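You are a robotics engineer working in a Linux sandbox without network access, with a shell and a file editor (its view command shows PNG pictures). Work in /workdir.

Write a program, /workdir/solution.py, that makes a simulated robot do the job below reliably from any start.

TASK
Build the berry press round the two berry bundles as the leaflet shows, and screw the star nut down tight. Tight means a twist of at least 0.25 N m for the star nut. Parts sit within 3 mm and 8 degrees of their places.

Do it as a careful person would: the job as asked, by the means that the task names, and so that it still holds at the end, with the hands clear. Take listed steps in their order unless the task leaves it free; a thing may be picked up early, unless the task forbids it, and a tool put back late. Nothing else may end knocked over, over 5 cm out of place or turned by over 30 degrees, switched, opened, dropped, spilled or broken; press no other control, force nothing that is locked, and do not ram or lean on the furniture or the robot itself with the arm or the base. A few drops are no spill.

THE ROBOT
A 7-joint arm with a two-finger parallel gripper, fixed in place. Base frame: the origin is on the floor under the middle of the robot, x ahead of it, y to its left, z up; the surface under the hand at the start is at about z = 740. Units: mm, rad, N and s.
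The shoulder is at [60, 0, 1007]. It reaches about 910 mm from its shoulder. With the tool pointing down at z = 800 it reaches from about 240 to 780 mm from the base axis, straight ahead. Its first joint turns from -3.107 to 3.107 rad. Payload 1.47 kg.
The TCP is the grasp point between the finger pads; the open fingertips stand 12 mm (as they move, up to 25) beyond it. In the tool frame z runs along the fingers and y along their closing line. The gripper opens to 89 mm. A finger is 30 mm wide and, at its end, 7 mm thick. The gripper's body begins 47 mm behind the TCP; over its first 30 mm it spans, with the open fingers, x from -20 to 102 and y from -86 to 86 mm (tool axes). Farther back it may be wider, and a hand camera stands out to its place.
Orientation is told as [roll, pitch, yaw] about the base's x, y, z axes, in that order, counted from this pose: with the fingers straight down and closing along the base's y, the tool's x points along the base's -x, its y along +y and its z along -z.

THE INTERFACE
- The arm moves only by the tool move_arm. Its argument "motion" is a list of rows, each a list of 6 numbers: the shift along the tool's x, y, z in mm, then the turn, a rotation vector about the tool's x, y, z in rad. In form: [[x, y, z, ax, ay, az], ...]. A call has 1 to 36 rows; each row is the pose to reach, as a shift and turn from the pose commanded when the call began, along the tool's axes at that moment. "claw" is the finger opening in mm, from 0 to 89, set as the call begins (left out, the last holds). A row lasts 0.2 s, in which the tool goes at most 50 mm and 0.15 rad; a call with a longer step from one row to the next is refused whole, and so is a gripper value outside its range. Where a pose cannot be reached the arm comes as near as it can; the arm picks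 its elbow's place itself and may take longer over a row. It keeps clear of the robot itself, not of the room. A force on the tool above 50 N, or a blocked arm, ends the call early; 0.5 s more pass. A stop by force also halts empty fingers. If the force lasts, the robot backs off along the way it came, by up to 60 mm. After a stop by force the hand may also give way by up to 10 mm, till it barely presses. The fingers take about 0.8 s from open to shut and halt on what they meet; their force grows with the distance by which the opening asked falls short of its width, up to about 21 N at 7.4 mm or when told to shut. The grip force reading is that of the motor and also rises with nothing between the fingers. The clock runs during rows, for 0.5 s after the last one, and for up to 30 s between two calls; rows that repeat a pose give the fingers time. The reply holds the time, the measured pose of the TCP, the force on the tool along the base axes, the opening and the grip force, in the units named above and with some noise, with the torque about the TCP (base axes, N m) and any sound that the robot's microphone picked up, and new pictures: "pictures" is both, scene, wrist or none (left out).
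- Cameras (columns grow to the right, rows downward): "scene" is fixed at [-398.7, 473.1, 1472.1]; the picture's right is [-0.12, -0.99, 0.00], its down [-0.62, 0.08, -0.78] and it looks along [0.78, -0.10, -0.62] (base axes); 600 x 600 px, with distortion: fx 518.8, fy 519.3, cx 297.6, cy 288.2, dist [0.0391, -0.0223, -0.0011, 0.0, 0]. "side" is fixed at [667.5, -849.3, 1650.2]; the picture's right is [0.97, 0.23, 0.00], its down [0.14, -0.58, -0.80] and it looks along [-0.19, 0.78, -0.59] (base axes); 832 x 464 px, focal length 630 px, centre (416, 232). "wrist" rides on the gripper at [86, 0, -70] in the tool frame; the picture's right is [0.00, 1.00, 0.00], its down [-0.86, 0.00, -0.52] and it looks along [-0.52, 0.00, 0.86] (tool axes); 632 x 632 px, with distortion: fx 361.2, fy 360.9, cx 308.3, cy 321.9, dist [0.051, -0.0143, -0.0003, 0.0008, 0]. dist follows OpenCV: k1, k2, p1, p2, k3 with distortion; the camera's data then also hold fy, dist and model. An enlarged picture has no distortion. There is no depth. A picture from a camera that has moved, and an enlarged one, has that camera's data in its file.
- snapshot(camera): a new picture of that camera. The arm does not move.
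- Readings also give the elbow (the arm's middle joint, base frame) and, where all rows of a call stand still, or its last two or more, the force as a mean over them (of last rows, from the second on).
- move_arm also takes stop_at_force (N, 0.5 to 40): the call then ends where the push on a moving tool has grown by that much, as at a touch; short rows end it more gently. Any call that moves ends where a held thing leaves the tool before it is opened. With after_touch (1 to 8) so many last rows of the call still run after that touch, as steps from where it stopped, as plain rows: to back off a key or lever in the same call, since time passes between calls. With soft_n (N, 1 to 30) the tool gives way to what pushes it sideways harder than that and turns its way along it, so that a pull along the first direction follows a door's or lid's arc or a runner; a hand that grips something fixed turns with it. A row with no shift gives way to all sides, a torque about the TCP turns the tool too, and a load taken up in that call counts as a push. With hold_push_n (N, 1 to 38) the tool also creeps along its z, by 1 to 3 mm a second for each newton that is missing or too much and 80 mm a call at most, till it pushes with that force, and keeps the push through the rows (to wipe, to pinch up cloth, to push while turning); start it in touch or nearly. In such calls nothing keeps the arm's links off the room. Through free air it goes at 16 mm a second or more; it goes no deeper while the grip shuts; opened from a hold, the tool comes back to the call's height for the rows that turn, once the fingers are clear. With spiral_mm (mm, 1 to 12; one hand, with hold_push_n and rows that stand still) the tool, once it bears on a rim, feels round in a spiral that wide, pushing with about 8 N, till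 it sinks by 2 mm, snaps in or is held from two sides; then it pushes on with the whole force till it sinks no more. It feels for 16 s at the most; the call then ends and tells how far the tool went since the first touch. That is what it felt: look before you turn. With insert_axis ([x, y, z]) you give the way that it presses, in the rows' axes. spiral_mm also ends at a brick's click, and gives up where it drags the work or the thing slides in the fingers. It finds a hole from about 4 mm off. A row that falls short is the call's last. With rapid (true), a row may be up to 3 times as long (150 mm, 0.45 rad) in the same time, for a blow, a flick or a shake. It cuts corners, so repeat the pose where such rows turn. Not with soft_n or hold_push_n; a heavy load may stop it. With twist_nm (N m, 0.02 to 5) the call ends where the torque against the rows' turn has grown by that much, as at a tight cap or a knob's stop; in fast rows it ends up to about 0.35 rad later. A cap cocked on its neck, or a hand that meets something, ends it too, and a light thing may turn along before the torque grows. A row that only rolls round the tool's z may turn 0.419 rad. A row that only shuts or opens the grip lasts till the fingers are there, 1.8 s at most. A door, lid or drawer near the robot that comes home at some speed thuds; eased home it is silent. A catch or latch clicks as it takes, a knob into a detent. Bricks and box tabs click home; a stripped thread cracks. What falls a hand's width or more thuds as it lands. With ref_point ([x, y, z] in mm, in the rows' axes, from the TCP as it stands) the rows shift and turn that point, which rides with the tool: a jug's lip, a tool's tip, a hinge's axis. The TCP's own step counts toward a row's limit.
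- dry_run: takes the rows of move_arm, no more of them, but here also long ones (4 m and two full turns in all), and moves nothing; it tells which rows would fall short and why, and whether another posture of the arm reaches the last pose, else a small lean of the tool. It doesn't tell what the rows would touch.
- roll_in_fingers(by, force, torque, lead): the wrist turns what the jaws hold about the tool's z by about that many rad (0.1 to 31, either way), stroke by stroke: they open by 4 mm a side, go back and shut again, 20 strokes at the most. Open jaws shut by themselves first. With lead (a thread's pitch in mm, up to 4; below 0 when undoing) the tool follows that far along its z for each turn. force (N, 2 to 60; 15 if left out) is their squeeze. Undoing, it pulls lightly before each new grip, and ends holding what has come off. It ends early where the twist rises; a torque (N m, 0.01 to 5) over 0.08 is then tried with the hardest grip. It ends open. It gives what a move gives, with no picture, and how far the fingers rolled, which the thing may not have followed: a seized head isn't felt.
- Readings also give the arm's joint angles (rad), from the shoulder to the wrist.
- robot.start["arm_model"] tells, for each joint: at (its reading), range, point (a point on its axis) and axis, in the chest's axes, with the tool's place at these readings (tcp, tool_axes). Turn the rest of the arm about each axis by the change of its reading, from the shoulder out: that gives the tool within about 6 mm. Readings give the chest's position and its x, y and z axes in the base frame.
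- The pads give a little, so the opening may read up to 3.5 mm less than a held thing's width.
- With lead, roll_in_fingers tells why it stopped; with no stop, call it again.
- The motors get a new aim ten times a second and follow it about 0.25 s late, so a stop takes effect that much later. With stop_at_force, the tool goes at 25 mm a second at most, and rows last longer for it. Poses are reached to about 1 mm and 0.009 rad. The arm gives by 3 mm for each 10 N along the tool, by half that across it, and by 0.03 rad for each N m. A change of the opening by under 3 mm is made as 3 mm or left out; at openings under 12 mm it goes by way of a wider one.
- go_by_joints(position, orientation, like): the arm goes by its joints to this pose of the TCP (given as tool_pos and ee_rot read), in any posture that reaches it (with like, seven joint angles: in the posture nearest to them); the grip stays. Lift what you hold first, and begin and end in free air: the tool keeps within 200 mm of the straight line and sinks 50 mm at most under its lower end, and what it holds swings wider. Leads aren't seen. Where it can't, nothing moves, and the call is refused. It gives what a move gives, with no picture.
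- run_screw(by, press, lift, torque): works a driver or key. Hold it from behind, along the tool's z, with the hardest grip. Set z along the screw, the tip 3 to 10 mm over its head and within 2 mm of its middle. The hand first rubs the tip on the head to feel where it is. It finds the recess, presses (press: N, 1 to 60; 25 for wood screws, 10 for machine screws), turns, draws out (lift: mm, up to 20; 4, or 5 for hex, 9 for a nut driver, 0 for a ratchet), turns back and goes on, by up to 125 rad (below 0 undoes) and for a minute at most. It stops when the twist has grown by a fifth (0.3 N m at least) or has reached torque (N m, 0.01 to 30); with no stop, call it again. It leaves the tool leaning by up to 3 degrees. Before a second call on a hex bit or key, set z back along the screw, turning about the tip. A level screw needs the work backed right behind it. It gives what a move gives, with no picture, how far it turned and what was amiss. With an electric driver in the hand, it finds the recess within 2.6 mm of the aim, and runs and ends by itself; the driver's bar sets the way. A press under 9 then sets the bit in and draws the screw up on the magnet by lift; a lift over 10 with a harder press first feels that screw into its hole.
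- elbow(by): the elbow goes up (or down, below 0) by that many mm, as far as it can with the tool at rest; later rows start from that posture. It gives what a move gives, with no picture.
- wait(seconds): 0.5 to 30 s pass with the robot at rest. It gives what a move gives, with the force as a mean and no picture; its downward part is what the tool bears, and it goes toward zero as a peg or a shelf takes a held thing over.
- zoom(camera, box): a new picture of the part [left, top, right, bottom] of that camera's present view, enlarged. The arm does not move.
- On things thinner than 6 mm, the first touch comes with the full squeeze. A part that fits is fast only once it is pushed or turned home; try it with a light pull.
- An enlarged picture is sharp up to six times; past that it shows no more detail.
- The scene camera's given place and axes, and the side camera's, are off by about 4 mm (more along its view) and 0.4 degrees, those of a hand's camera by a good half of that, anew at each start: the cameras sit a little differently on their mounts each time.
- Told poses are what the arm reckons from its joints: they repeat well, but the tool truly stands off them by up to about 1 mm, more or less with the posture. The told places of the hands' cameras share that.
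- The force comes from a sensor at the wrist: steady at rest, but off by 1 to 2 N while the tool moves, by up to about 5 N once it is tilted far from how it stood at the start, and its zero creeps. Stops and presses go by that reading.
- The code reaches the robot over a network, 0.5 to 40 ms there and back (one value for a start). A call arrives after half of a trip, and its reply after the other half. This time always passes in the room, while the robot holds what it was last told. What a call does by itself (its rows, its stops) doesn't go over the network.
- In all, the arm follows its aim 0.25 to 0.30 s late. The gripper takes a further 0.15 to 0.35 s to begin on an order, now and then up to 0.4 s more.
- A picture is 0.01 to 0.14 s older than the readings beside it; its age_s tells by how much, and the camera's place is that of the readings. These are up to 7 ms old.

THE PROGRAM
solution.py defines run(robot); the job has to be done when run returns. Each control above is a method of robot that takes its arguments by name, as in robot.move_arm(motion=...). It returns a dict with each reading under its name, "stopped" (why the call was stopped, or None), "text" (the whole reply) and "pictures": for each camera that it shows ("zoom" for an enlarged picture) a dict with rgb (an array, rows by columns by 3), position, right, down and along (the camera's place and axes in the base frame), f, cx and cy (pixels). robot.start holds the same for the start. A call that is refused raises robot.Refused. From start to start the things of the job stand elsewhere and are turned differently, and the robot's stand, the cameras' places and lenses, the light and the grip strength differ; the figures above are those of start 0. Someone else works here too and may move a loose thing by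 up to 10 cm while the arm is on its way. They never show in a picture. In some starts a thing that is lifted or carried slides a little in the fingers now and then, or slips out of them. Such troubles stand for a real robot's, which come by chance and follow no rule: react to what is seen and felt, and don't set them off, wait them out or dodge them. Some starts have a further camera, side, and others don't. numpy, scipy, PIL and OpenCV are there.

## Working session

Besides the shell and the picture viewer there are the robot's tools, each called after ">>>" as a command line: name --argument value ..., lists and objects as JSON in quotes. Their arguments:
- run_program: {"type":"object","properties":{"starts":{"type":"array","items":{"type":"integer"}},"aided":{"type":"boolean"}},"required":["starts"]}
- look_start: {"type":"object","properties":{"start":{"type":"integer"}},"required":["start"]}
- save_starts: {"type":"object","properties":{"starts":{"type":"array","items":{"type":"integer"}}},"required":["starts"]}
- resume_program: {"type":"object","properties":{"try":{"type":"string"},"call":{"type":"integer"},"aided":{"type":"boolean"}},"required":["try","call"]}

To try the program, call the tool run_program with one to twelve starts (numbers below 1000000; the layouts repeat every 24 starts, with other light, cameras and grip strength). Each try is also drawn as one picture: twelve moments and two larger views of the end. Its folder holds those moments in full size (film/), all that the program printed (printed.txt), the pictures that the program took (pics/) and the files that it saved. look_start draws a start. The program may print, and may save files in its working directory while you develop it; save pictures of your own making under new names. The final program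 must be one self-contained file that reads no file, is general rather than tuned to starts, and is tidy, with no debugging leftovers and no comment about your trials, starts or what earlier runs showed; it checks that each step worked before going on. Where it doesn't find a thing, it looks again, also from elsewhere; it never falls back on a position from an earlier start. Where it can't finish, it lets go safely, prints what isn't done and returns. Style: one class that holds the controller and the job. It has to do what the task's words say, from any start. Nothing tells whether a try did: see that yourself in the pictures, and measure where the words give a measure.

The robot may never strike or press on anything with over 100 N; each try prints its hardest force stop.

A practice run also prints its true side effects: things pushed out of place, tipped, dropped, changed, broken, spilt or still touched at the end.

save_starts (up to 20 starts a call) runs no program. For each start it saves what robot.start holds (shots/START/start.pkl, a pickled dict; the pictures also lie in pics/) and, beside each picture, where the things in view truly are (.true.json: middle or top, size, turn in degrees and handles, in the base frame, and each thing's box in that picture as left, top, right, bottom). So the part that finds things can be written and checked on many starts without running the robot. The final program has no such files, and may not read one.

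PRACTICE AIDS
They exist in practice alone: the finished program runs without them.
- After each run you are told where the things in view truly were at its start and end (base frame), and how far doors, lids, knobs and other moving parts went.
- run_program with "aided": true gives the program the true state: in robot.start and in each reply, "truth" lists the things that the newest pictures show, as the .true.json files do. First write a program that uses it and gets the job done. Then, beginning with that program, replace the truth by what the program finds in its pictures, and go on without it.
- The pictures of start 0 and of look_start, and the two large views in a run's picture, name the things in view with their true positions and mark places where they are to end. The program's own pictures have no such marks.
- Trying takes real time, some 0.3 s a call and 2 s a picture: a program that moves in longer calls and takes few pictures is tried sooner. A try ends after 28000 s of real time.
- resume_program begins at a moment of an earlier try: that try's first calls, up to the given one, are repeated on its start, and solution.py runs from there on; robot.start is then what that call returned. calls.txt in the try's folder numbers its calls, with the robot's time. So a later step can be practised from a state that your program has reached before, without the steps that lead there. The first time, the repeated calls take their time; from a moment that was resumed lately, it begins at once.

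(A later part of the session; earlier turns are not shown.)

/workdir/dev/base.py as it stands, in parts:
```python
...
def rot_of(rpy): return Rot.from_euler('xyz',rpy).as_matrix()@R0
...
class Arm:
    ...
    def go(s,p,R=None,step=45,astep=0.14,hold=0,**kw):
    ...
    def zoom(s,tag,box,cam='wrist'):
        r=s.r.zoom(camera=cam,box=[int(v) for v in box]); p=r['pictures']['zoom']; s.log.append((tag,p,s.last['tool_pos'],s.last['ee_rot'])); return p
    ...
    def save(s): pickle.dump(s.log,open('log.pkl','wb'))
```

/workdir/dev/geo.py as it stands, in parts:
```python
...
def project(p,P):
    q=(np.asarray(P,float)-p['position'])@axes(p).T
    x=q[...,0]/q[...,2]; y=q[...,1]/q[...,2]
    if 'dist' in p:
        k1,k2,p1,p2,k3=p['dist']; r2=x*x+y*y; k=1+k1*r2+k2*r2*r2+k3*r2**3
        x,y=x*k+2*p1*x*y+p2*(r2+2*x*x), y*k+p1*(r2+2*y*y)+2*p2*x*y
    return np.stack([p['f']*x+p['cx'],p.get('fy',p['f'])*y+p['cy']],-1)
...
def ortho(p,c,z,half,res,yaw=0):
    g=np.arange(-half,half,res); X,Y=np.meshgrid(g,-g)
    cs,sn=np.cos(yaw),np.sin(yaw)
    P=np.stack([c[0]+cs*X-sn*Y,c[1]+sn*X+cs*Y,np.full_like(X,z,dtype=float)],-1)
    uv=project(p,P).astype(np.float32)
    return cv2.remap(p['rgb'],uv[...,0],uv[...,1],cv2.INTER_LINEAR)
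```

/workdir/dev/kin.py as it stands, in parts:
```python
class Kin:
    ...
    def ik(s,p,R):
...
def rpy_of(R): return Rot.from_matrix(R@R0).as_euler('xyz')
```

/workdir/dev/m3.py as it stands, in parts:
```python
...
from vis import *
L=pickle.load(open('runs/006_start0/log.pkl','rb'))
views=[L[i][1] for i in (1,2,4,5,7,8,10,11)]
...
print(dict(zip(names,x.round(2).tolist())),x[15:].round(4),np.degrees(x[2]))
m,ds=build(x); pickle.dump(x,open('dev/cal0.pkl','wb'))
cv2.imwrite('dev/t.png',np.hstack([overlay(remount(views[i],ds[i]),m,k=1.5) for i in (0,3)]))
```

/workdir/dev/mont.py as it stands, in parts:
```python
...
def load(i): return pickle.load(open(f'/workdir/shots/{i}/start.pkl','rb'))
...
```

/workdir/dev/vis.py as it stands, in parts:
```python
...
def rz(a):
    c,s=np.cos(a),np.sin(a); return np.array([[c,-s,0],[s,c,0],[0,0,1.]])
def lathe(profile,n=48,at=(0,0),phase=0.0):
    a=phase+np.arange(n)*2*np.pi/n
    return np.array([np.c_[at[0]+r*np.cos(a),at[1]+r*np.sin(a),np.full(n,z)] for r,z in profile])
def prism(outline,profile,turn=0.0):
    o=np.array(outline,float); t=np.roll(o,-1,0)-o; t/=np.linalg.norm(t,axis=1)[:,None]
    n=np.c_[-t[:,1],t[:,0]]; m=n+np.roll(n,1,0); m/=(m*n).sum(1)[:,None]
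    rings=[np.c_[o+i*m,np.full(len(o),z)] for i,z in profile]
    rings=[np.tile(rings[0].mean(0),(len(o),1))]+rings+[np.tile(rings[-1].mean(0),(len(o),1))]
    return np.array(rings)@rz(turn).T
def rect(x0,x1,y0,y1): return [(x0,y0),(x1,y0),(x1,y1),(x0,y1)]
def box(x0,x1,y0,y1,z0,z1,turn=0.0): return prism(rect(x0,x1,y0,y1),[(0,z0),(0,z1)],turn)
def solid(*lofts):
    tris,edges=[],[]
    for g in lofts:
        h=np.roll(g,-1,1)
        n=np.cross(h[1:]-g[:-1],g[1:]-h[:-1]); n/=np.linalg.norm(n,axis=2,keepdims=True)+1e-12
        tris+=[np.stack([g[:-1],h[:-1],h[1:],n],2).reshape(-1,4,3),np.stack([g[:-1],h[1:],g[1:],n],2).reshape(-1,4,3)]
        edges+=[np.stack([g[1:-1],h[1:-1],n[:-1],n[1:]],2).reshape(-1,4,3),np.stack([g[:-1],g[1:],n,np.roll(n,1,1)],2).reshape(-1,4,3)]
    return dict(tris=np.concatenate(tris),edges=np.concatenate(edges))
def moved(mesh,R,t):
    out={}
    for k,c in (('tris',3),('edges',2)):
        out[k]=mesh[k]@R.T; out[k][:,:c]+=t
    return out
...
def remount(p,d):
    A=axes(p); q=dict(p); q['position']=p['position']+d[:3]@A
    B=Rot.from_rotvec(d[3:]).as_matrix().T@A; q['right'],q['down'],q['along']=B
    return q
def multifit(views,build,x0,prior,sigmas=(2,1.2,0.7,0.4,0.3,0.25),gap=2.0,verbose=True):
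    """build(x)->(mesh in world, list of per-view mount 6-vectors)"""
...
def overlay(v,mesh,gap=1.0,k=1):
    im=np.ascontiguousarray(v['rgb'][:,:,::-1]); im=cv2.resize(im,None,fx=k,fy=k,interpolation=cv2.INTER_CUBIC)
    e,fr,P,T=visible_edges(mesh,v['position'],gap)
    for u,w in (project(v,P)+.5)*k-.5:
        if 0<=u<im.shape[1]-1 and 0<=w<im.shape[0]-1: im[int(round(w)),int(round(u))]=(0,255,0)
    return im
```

View /workdir/dev/t.png

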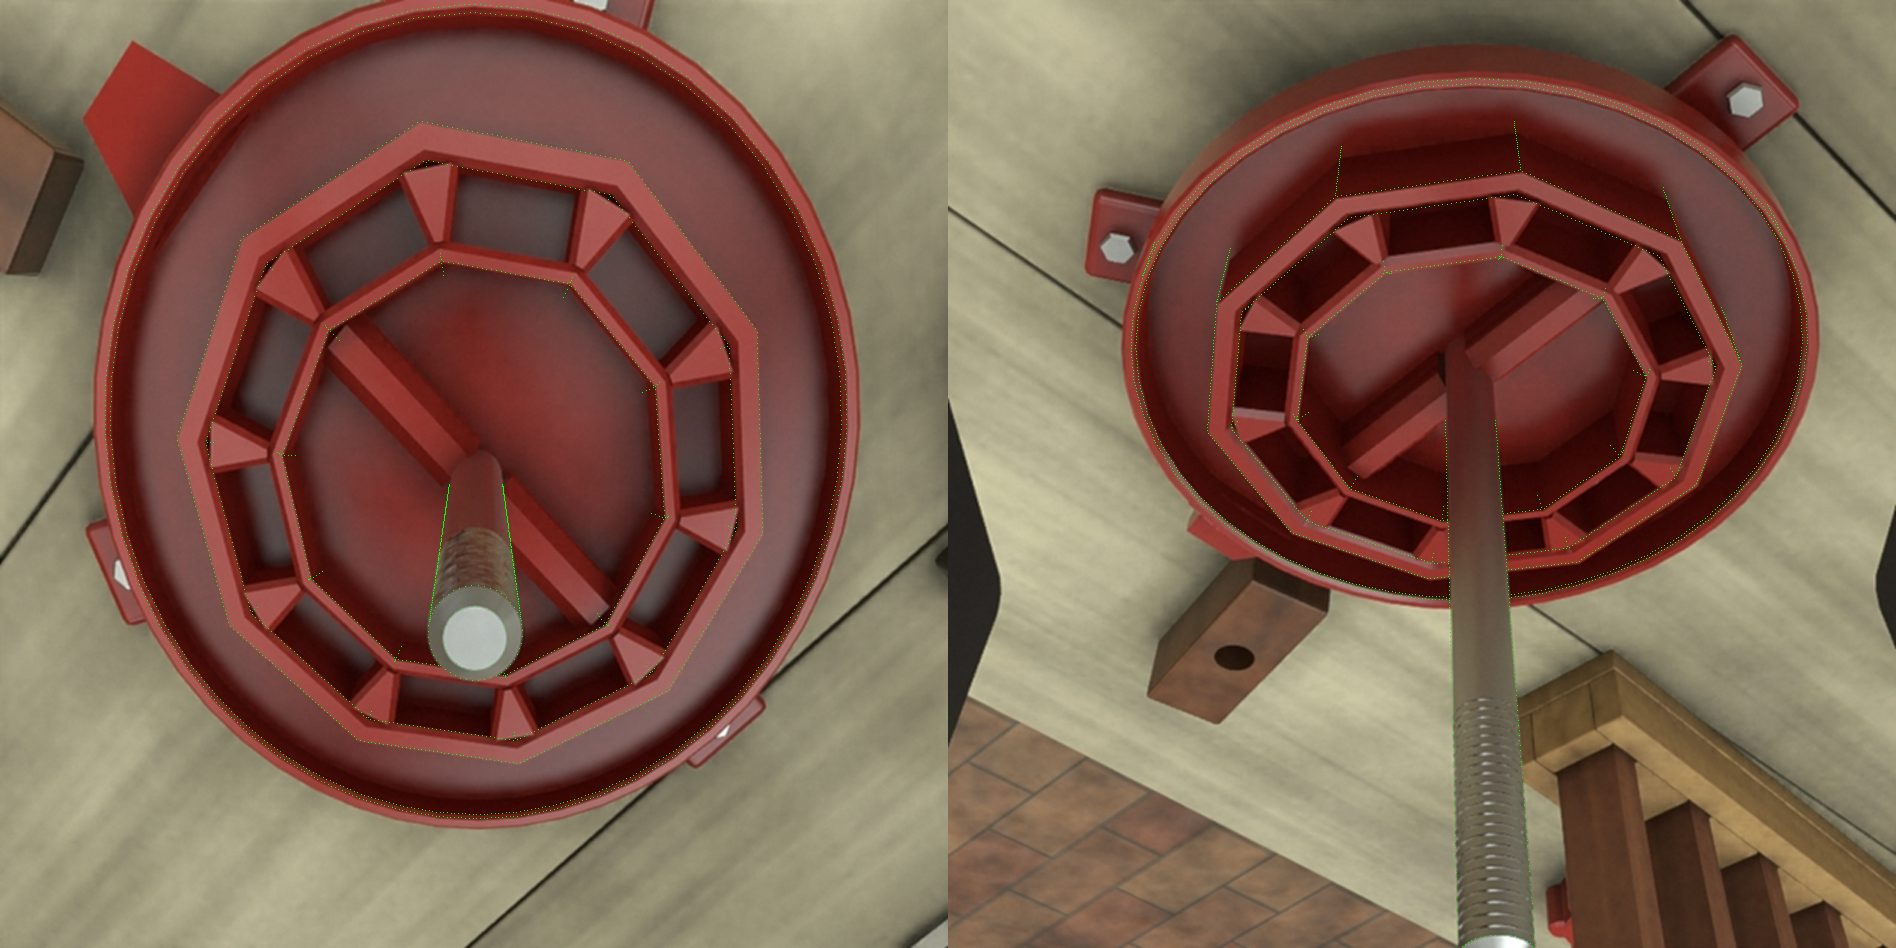

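```bash
cd /workdir; cat > dev/m4.py <<'E'
import sys; sys.path.insert(0,'dev')
from vis import *
L=pickle.load(open('runs/006_start0/log.pkl','rb')); x=pickle.load(open('dev/cal0.pkl','rb'))
V=[remount(L[i][1],x[15:21]) for i in (1,4,7,10)]
ims=[]
def grid(im,x0,y0,res):
    im=im[:,:,::-1].astype(np.uint8).copy(); im=np.clip(im*1.5,0,255).astype(np.uint8)
    for k in range(0,100,5):
        q=int((k-x0)/res); cv2.line(im,(q,0),(q,12),(0,255,0)); cv2.putText(im,str(k),(q-8,26),0,0.4,(0,255,0))
    for k in range(-50,50,5):
        q=int((y0-k)/res); cv2.line(im,(0,q),(12,q),(0,255,0)); cv2.putText(im,str(k),(14,q+4),0,0.4,(0,255,0))
    return im
for z in (782.9,761):
    acc=[]
    for v in V:
        for k in range(10):
            a=x[2]+np.pi/10+k*np.pi/5; c=x[:2]+60*np.array([np.cos(a),np.sin(a)])
            acc.append(ortho(v,c,z,32,0.08,a))
    ims.append(grid(np.median(acc,0),28,32,0.08))
cv2.imwrite('dev/t.png',np.hstack(ims))
E
python3 dev/m4.py
```

```text
(no output)
```

View /workdir/dev/t.png

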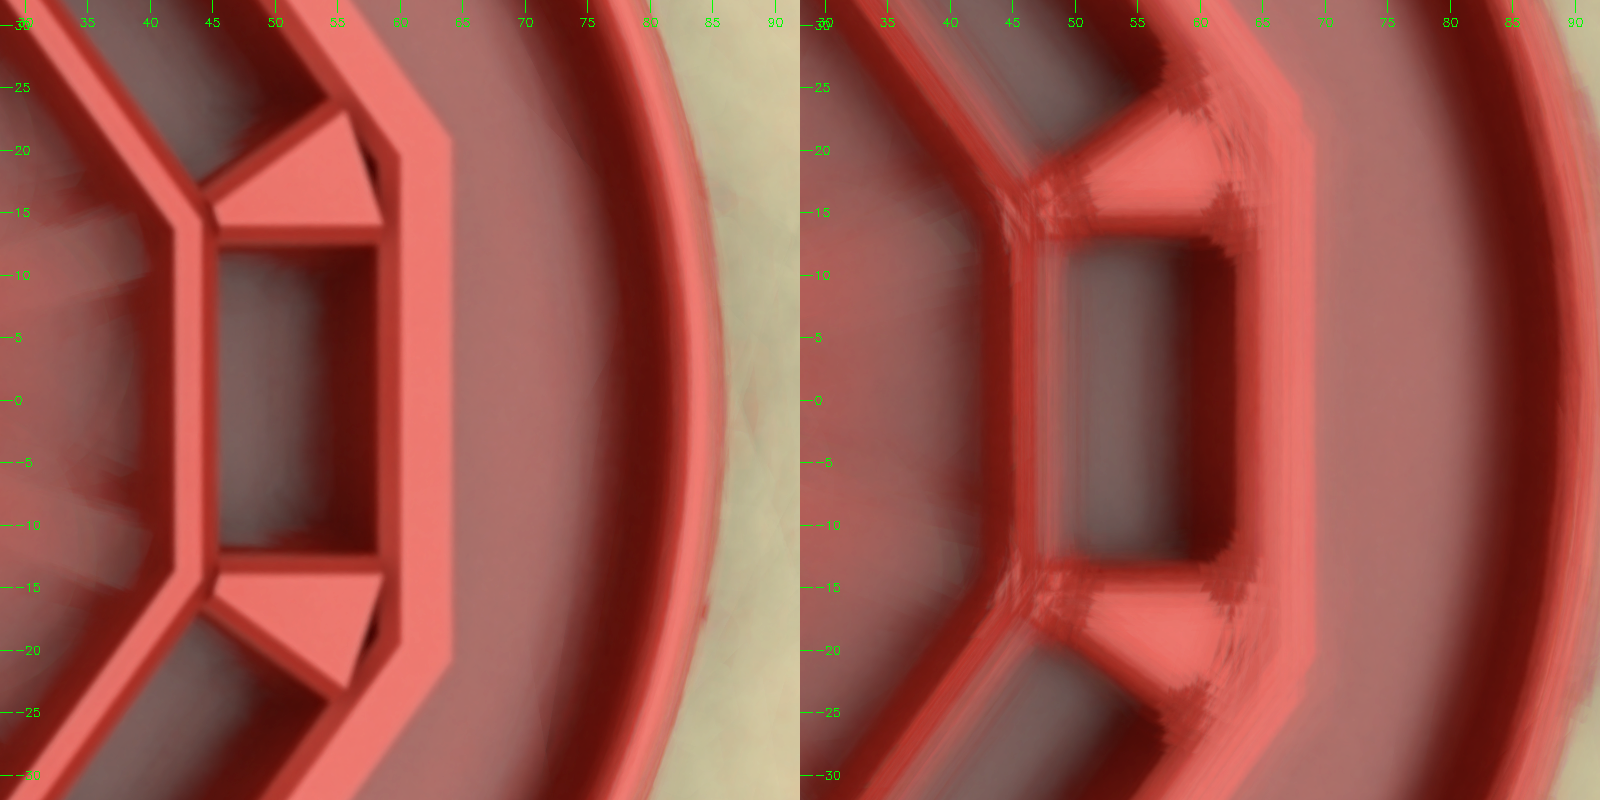

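```bash
cd /workdir; cat > dev/m5.py <<'E'
import sys; sys.path.insert(0,'dev')
from vis import *
np.set_printoptions(suppress=True,linewidth=200)
L=pickle.load(open('runs/006_start0/log.pkl','rb')); M=pickle.load(open('runs/007_start0/log.pkl','rb'))
c18=np.cos(np.pi/10); out=[]
def run(name,views,g,shape,d=None,sig=(1.5,1,.7,.5,.4,.3,.25),show=(0,1)):
    names=list(g); x0=[g[k][0] for k in names]; pr=[g[k][1] for k in names]; n=len(names)
    def build(x):
        p=dict(zip(names,x)); m=moved(shape(**{k:v for k,v in p.items() if k not in('x','y','yaw','z')}),rz(p['yaw']),[p['x'],p['y'],p.get('z',0)])
        return m,([x[n:n+6]]*len(views) if d is None else [d+np.r_[x[n+2*i:n+2*i+2],0,0,0,0] for i in range(len(views))])
    ex=[2,2,.01,.005,.005,.005] if d is None else [.15]*(2*len(views))
    x=multifit(views,build,x0+[0]*len(ex),pr+ex,sigmas=sig,verbose=False,gap=1.5)
    print(name,{k:round(float(v),2) for k,v in zip(names,x)},'yaw deg',np.degrees(x[2]).round(2),x[n:].round(3))
    m,ds=build(x)
    for i in show: out.append(overlay(remount(views[i],ds[i]),m,gap=0.7))
    return x
def base(zt,zs,ztr,Rt,Rti,zrib,wrib,wrib2,zf,hc):
    wedges=[prism([(47.4,-.2),(59.8,-4.25),(59.8,4.25),(47.4,.2)],[(-1.5,zf),(-1.5,zt-hc),(0,zt)],k*np.pi/5) for k in range(10)]
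    return solid(lathe([(64/c18,zf),(64/c18,zt),(60/c18,zt),(58.5/c18,zt-hc),(58.5/c18,zf)],10),lathe([(45.5/c18,zf),(45.5/c18,zt-hc),(44/c18,zt),(42/c18,zt),(40.5/c18,zt-hc),(40.5/c18,zf)],10),
       lathe([(6,zf),(6,zs-2),(4,zs),(0,zs)],24),lathe([(Rt,760),(Rt,ztr),(Rti,ztr),(Rti,zf),(0,zf)],48),prism(rect(-46,46,-wrib,wrib),[(0,zf),(0,zrib-3),(wrib-wrib2,zrib)]),*wedges)
x=run('base',[L[i][1] for i in (1,2,4,5,7,8,10,11)],dict(x=(445.6,2),y=(375.1,2),yaw=(np.pi/4,.1),zt=(782.9,2),zs=(911.3,2),ztr=(775,3),Rt=(88,2),Rti=(85,2),zrib=(773,3),wrib=(6,1),wrib2=(3,1),zf=(761,3),hc=(3,1)),base,sig=(1,.7,.5,.4,.3,.25),show=(0,3))
d=x[-6:]; pickle.dump(d,open('dev/mount0.pkl','wb'))
def nut(h,R,ch,rh,rl,Rl,hl):
    return solid(lathe([(R,0),(R,h-ch),(R-ch,h),(rh,h),(rh,0)],32),*[lathe([(rl,h-hl-12),(rl,h-hl-ch),(rl-ch,h-hl),(0,h-hl)],12,at=(Rl*np.cos(k*np.pi/3),Rl*np.sin(k*np.pi/3))) for k in range(6)])
run('nut',[L[i][1] for i in (12,13,14,15)],dict(x=(504.5,3),y=(72,3),yaw=(np.radians(-50+5),.3),z=(740,.01),h=(16,3),R=(17,2),ch=(.8,.3),rh=(6,1),rl=(5,1),Rl=(17.5,1),hl=(1,1)),nut,d,sig=(3,2,1.5,1,.7,.5,.4,.3,.25,.2),show=(0,3))
def plate(h,hd,R,rb,rh,ch): return solid(lathe([(R,0),(R,hd-ch),(R-ch,hd),(rb,hd),(rb,h-ch),(rb-ch,h),(rh,h),(rh,0)],48))
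run('plate',[L[i][1] for i in (16,17,18,19)],dict(x=(710,3),y=(-74,3),yaw=(0,.01),z=(740,.01),h=(40,2),hd=(12,3),R=(43.5,2),rb=(17,2),rh=(7,1),ch=(.8,.3)),plate,d,sig=(3,2,1.5,1,.7,.5,.4,.3,.25,.2))
def hoop(h,R,Ri,hl,wl,Rl): return solid(lathe([(R,0),(R,h),(Ri,h),(Ri,h-3),(60.5,h-3.01),(60.5,0)],64),box(R-.2,Rl,-wl,wl,0,hl),box(-Rl,.2-R,-wl,wl,0,hl))
run('top',[M[0][1],M[1][1],L[20][1],L[23][1],L[25][1]],dict(x=(734,3),y=(162,3),yaw=(np.radians(175),.1),z=(740,.01),h=(17,2),R=(63.5,1),Ri=(51,2),hl=(14,2),wl=(7,1),Rl=(84,1)),hoop,d)
def hoop2(h,R,Ri,hl,wl,Rl): return solid(lathe([(R,0),(R,h),(Ri,h),(Ri,0)],64),box(R-.2,Rl,-wl,wl,0,hl),box(-Rl,.2-R,-wl,wl,0,hl))
run('black',[M[12][1],M[13][1]],dict(x=(412,3),y=(558,3),yaw=(np.radians(-41),.1),z=(740,.01),h=(14,2),R=(63.5,1),Ri=(60.5,2),hl=(14,2),wl=(7,1),Rl=(84,1)),hoop2,d)
def block(h,l,w,rh): return solid(box(-l,l,-w,w,0,h),lathe([(rh,h+.01),(rh-.01,h+.02),(rh-.01,h)],24))
run('block',[M[i][1] for i in (9,10,11)],dict(x=(372,3),y=(250,3),yaw=(np.radians(55),.1),z=(740,.01),h=(22,2),l=(35,1),w=(14,1),rh=(7,1)),block,d,show=(1,))
def rack(h,ci,ch,hr,l,w,pitch): return solid(box(-l,l,-w,w,0,hr),*[prism(rect(k*pitch-6,k*pitch+6,-12,12),[(0,8),(0,h-ch),(ci,h)]) for k in range(-2,3)])
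run('rack',[M[i][1] for i in range(2,9)],dict(x=(172,3),y=(460,3),yaw=(np.radians(-61),.1),z=(740,.01),h=(108,2),ci=(2.5,1),ch=(4,2),hr=(26,5),l=(106,5),w=(22,3),pitch=(44,1)),rack,d,sig=(3,2,1.5,1,.7,.5,.4,.3,.25,.2),show=(3,4,6))
cv2.imwrite('dev/t.png',np.vstack([np.hstack(out[k:k+3]) for k in (0,3)]))
out+=[out[0]*0]*3
cv2.imwrite('dev/t2.png',np.vstack([np.hstack(out[k:k+4]) for k in (6,10)]))
E
time python3 dev/m5.py
```

```text
base {'x': 445.65, 'y': 375.1, 'yaw': 0.78, 'zt': 783.18, 'zs': 911.26, 'ztr': 776.63, 'Rt': 87.08, 'Rti': 83.79, 'zrib': 777.61, 'wrib': 6.56, 'wrib2': 3.08, 'zf': 765.08, 'hc': 1.96} yaw deg 44.71 [-0.513  1.368  0.     0.    -0.003  0.008]
nut {'x': 504.96, 'y': 71.33, 'yaw': -0.93, 'z': 740.0, 'h': 20.97, 'R': 17.07, 'ch': 0.03, 'rh': 6.34, 'rl': 5.37, 'Rl': 18.4, 'hl': 2.24} yaw deg -53.5 [-0.159 -0.039 -0.244 -0.047 -0.086  0.323  0.008  0.034]
plate {'x': 710.16, 'y': -73.94, 'yaw': 0.01, 'z': 740.0, 'h': 41.35, 'hd': 15.26, 'R': 43.55, 'rb': 17.03, 'rh': 6.71, 'ch': 0.01} yaw deg 0.3 [-0.257 -0.117  0.083  0.34   0.18   0.089 -0.307 -0.361]
top {'x': 734.05, 'y': 162.47, 'yaw': 3.05, 'z': 740.0, 'h': 19.06, 'R': 62.67, 'Ri': 49.98, 'hl': 15.19, 'wl': 7.0, 'Rl': 83.03} yaw deg 174.85 [-0.113 -0.47   0.175 -0.322  0.027 -0.147  0.015  0.155 -0.076  0.492]
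black {'x': 412.08, 'y': 558.42, 'yaw': -0.72, 'z': 740.0, 'h': 15.15, 'R': 63.76, 'Ri': 60.34, 'hl': 16.01, 'wl': 7.34, 'Rl': 83.65} yaw deg -41.16 [ 0.192 -0.112 -0.254 -0.091]
block {'x': 372.35, 'y': 249.71, 'yaw': 0.96, 'z': 740.0, 'h': 24.25, 'l': 34.53, 'w': 13.71, 'rh': 6.48} yaw deg 54.8 [-0.123  0.084  0.181 -0.088  0.195  0.1  ]
rack {'x': 171.56, 'y': 460.36, 'yaw': -1.07, 'z': 740.0, 'h': 110.72, 'ci': 2.44, 'ch': 4.07, 'hr': 27.91, 'l': 104.97, 'w': 23.79, 'pitch': 44.05} yaw deg -61.2 [-0.152 -0.092  0.194 -0.017  0.013 -0.157 -0.05  -0.245 -0.059  0.002 -0.178  0.193  0.335 -0.069]
real	0m5.847s
user	0m10.252s
sys	0m0.376s
```

View /workdir/dev/t.png

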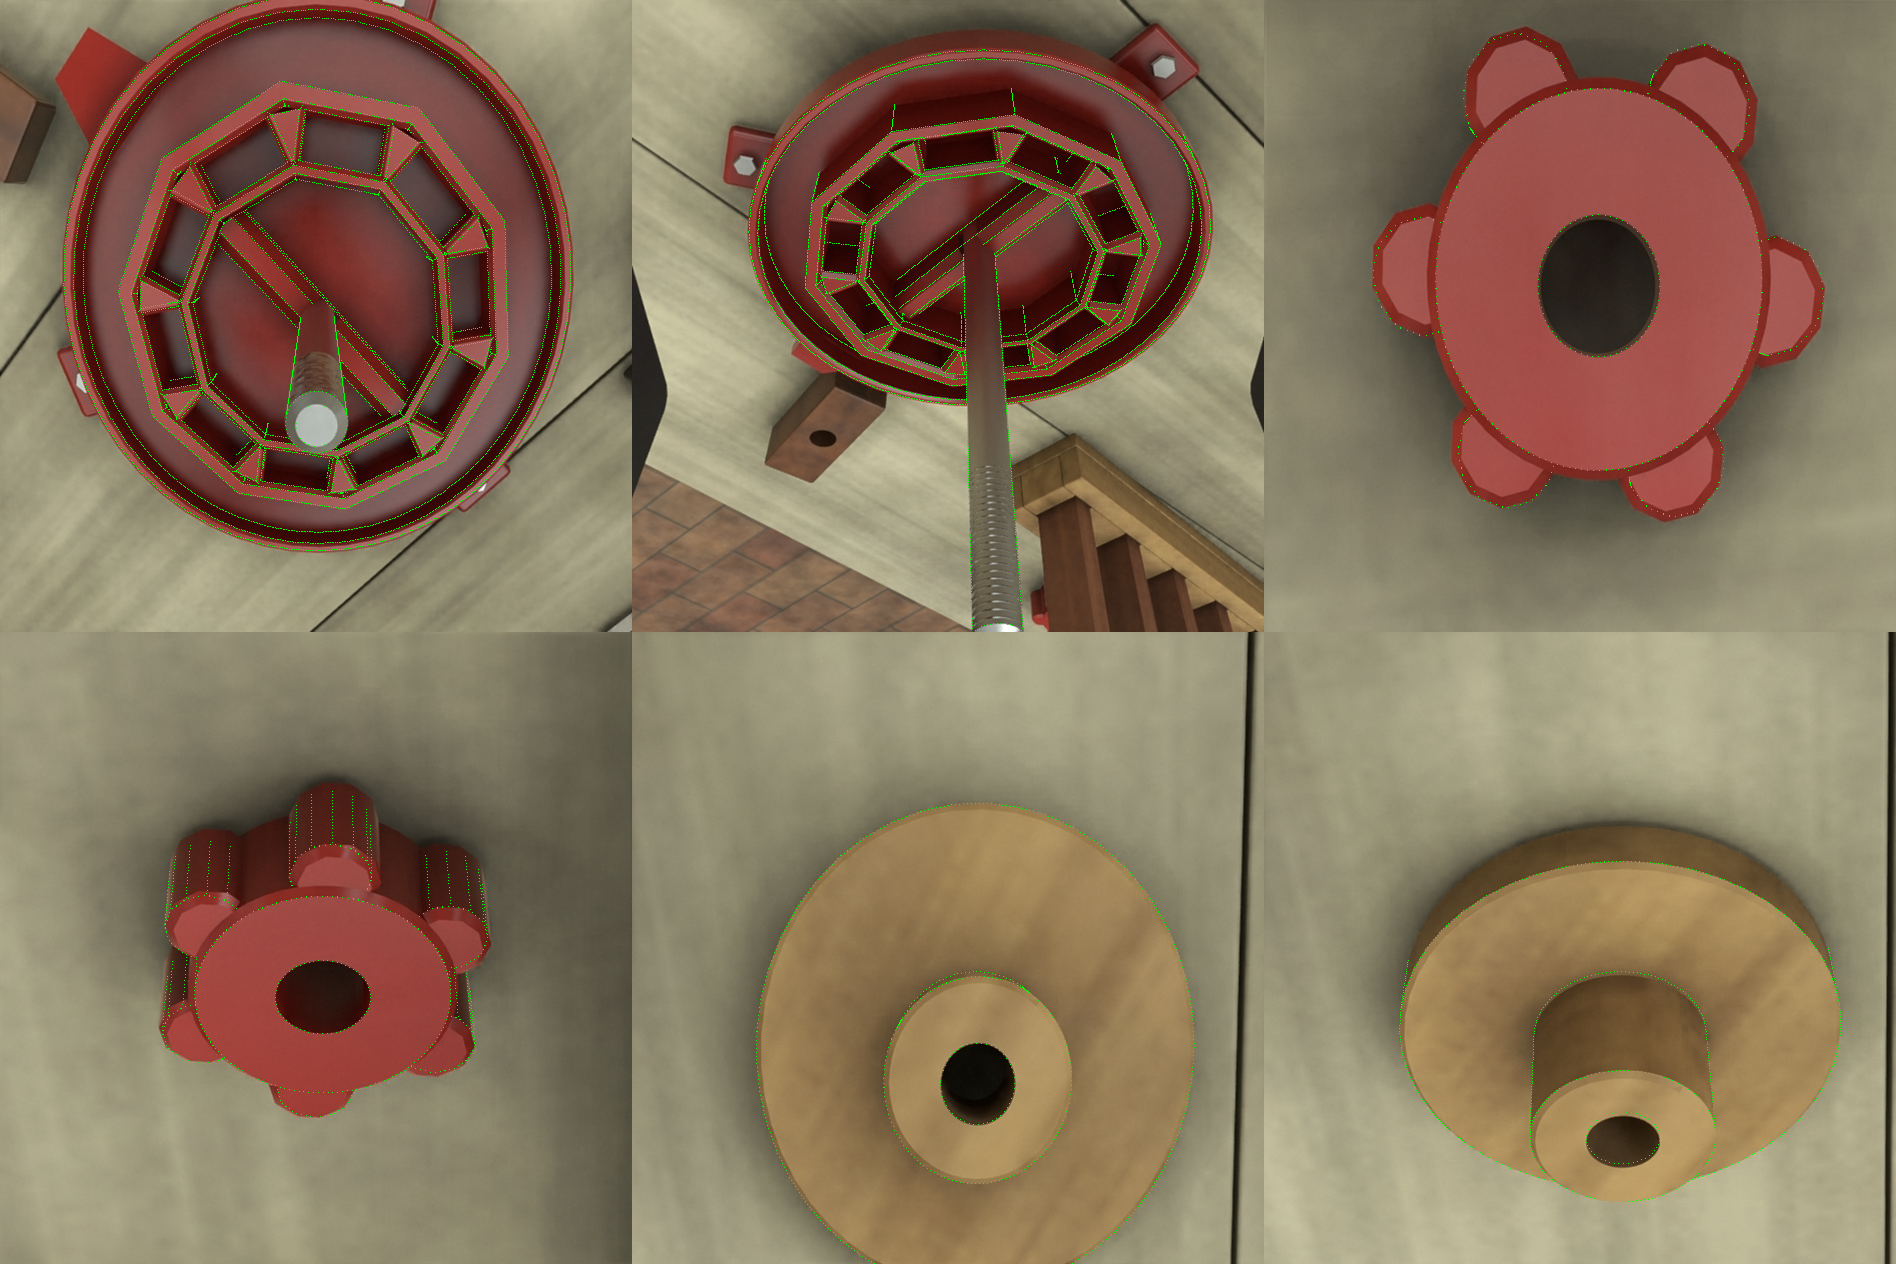

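```bash
cd /workdir
cat > dev/e1.py <<'E'
def run(robot):
    a=Arm(robot); K=Kin(robot.start)
    def jump(p,R):
        q,e=K.ik(np.array(p,float),R); t0=a.last['time']
        try: a.last=robot.go_by_joints(position=[float(v) for v in p],orientation=[float(v) for v in rpy_of(R)],like=[float(v) for v in q])
        except robot.Refused as ex: print('REFUSED',ex,q.round(2),e); return False
        a.p=np.array(p,float); a.R=R
        return True
    sp=robot.start['pictures']['side']; P=np.array([450,-200,1050.])
    d=P+[0,0,40]-sp['position']; d/=np.linalg.norm(d); h=np.cross(d,[0,0,1]); h/=np.linalg.norm(h); z=np.cross(d,h)
    if z[2]>0: z=-z
    for x,y in ((d,np.cross(z,d)),(np.cross(d,z),d),(-d,np.cross(z,-d))):
        R=np.c_[x,y,z]
        if not jump(P,R): continue
        for claw in (89,56,36,12) if x is d else (12,):
            a.go(a.p,claw=claw,hold=5)
            q=np.array([sp['right'],sp['down'],sp['along']])@(a.p-60*z-sp['position']); u=416+sp['f']*q[0]/q[2]; v=232+sp['f']*q[1]/q[2]
            a.zoom('side%d'%claw,[u-150,v-84,u+150,v+84],'side')
    a.save()
E
cat dev/base.py dev/kin.py dev/e1.py > solution.py
```

```text
(no output)
```

>>> run_program --starts '[0]' --aided true

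```text
start 0: the program ran to its end; ended at 24 s after 15 calls; force stops 0; side effects: none; picture: runs/008_start0/film.png
truly, at the start (base frame, mm): berry bundle middle [391.0, 761.0, 776.0], turned 166.0 degrees; berry bundle middle [95.0, 619.0, 776.0], turned -177.0 degrees; oak stave middle [129.0, 537.0, 798.0], turned -61.0 degrees; oak stave middle [151.0, 499.0, 798.0], turned -61.0 degrees; oak stave middle [172.0, 460.0, 798.0], turned -61.0 degrees; oak stave middle [193.0, 421.0, 798.0], turned -61.0 degrees; oak stave middle [214.0, 383.0, 798.0], turned -61.0 degrees; oak stave middle [491.0, 196.0, 798.0], turned -49.0 degrees; oak stave middle [519.0, 162.0, 798.0], turned -49.0 degrees; oak stave middle [548.0, 129.0, 798.0], turned -49.0 degrees; oak stave middle [577.0, 96.0, 798.0], turned -49.0 degrees; oak stave middle [606.0, 63.0, 798.0], turned -49.0 degrees; black hoop middle [412.0, 558.0, 747.0], turned -41.0 degrees; rimmed top hoop middle [734.0, 162.0, 748.0], turned 175.0 degrees; pressing plate middle [710.0, -74.0, 760.0], turned 98.0 degrees; pressing block middle [372.0, 250.0, 751.0], turned 55.0 degrees
truly, at the end (base frame, mm): berry bundle middle [391.0, 761.0, 776.0], turned 166.0 degrees; berry bundle middle [95.0, 619.0, 776.0], turned -177.0 degrees; oak stave middle [129.0, 537.0, 798.0], turned -61.0 degrees; oak stave middle [151.0, 499.0, 798.0], turned -61.0 degrees; oak stave middle [172.0, 460.0, 798.0], turned -61.0 degrees; oak stave middle [193.0, 421.0, 798.0], turned -61.0 degrees; oak stave middle [214.0, 383.0, 798.0], turned -61.0 degrees; oak stave middle [491.0, 196.0, 798.0], turned -49.0 degrees; oak stave middle [519.0, 162.0, 798.0], turned -49.0 degrees; oak stave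 middle [548.0, 129.0, 798.0], turned -49.0 degrees; oak stave middle [577.0, 96.0, 798.0], turned -49.0 degrees; oak stave middle [606.0, 63.0, 798.0], turned -49.0 degrees; black hoop middle [412.0, 558.0, 747.0], turned -41.0 degrees; rimmed top hoop middle [734.0, 162.0, 748.0], turned 175.0 degrees; pressing plate middle [710.0, -74.0, 760.0], turned 98.0 degrees; pressing block middle [372.0, 250.0, 751.0], turned 55.0 degrees
```

```bash
cd /workdir; python3 - <<'E'
import sys; sys.path.insert(0,'dev')
from geo import *
from base import *
L=pickle.load(open('runs/008_start0/log.pkl','rb'))
ims=[]
for t,p,pos,rpy in L:
    R=rot_of(rpy); e=R.T@(p['position']-pos); print(t,pos,rpy,e)
    ax=R[:,1] if abs(e[0])>abs(e[1]) else R[:,0]
    y,z=np.meshgrid(np.arange(-120,120,0.4),np.arange(-200,40,0.4))
    P=np.array(pos)+y[...,None]*ax+z[...,None]*R[:,2]
    uv=project(p,P).astype(np.float32); im=cv2.remap(p['rgb'],uv[...,0],uv[...,1],cv2.INTER_LINEAR)[:,:,::-1].copy()
    im=(255*(im/255.)**0.6).astype(np.uint8)
    for k in range(-200,50,20): q=int((k+200)/0.4); im[q-1:q,::6]=(0,255,0); cv2.putText(im,str(k),(2,q+4),0,0.4,(0,255,0))
    for k in range(-100,110,20): q=int((k+120)/0.4); im[::6,q]=(0,255,0); cv2.putText(im,str(k),(q-10,590),0,0.4,(0,255,0))
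    ims.append(im)
while len(ims)<6: ims.append(ims[0]*0)
cv2.imwrite('dev/t.png',np.vstack([np.hstack(ims[:3]),np.hstack(ims[3:])]))
E
```

```text
side89 [450.4, -199.8, 1050.1] [0.002, -0.689, -1.25] [-910.12483265    1.27832442  -27.81770806]
side56 [450.3, -199.8, 1050.1] [0.002, -0.689, -1.25] [-910.14917182    1.3731826   -27.7974712 ]
side36 [450.3, -199.8, 1050.1] [0.002, -0.689, -1.25] [-910.14917182    1.3731826   -27.7974712 ]
side12 [450.4, -199.8, 1050.1] [0.002, -0.689, -1.25] [-910.12483265    1.27832442  -27.81770806]
side12 [449.5, -199.7, 1050.4] [-0.684, -0.002, 0.326] [ 3.20729389e-01 -9.10080511e+02 -3.18992224e+01]
side12 [450.3, -200.0, 1050.2] [-0.002, 0.688, 1.888] [909.90355057  -3.89790615 -28.75178224]
```

View /workdir/dev/t.png

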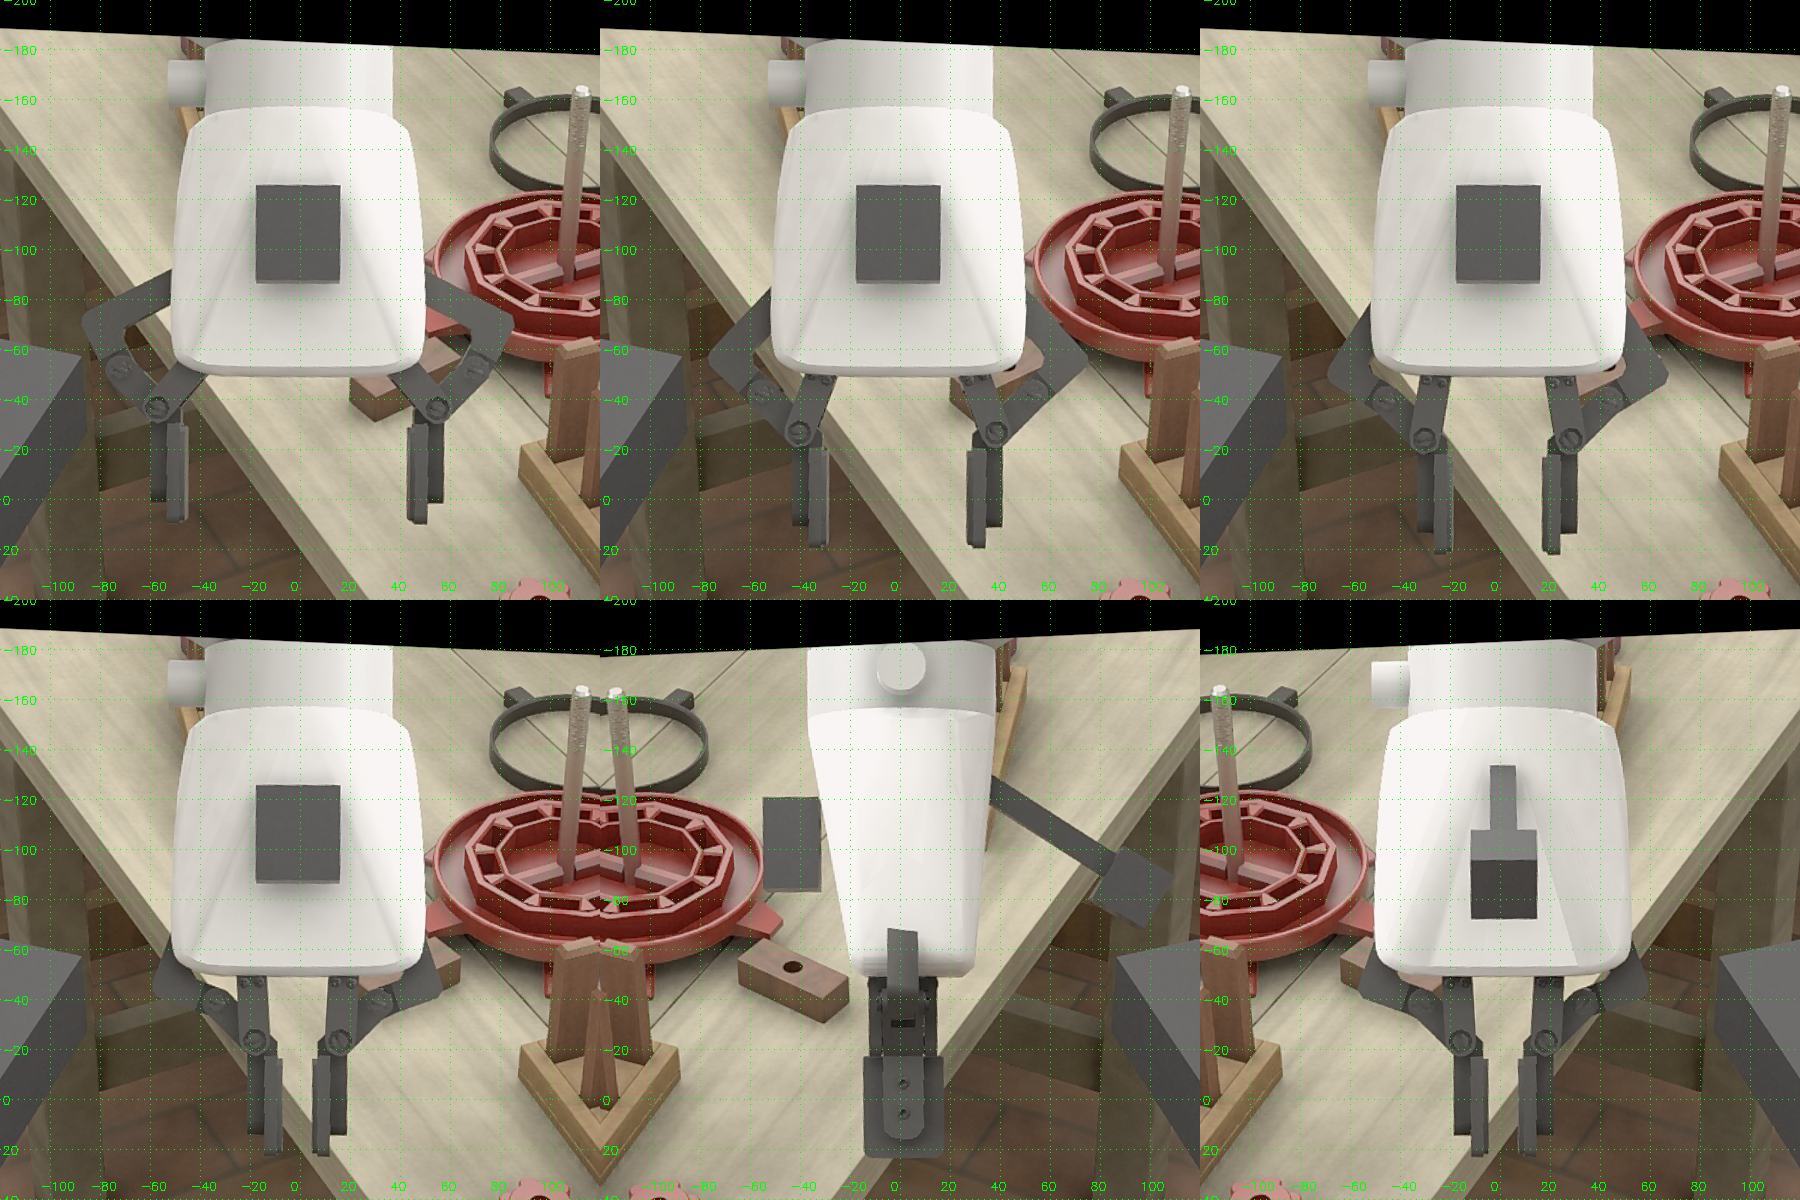

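```bash
cd /workdir
cat > dev/m6.py <<'E'
import sys; sys.path.insert(0,'dev')
from vis import *
np.set_printoptions(suppress=True,linewidth=200)
M=pickle.load(open('runs/007_start0/log.pkl','rb')); d=pickle.load(open('dev/mount0.pkl','rb')); d[:3]+=np.array([0,-.516,.856])*2.2
ims=[]
def grid(im,res):
    im=np.clip(im[:,:,::-1]*1.3,0,255).astype(np.uint8).copy(); n=im.shape[0]//2
    for k in range(-45,46,5):
        q=int(n+k/res)
        if 0<=q<2*n: im[q,::5]=(0,255,0); im[::5,q]=(0,255,0); cv2.putText(im,str(k),(q-8,12),0,0.35,(0,255,255)); cv2.putText(im,str(-k),(0,q+4),0,0.35,(0,255,255))
    return im
v=remount(M[14][1],d); ims.append(grid(ortho(v,[95,619],800,40,0.125,np.radians(-177)),0.125))
for i,ax in ((15,np.radians(-87)),(16,np.radians(-177))):
    v=remount(M[i][1],d); a,z=np.meshgrid(np.arange(-40,40,.125),np.arange(40,-40,-.125))
    off=np.array([np.cos(np.radians(-177)),np.sin(np.radians(-177)),0])*(-15 if i==15 else 0)+np.array([np.cos(np.radians(-87)),np.sin(np.radians(-87)),0])*(0 if i==15 else -28)
    P=np.array([95,619,776])+off+a[...,None]*[np.cos(ax),np.sin(ax),0]+z[...,None]*[0,0,1]
    uv=project(v,P).astype(np.float32); ims.append(grid(cv2.remap(v['rgb'],uv[...,0],uv[...,1],1),.125))
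cv2.imwrite('dev/t.png',np.hstack(ims))
E
python3 dev/m6.py
```

```text
(no output)
```

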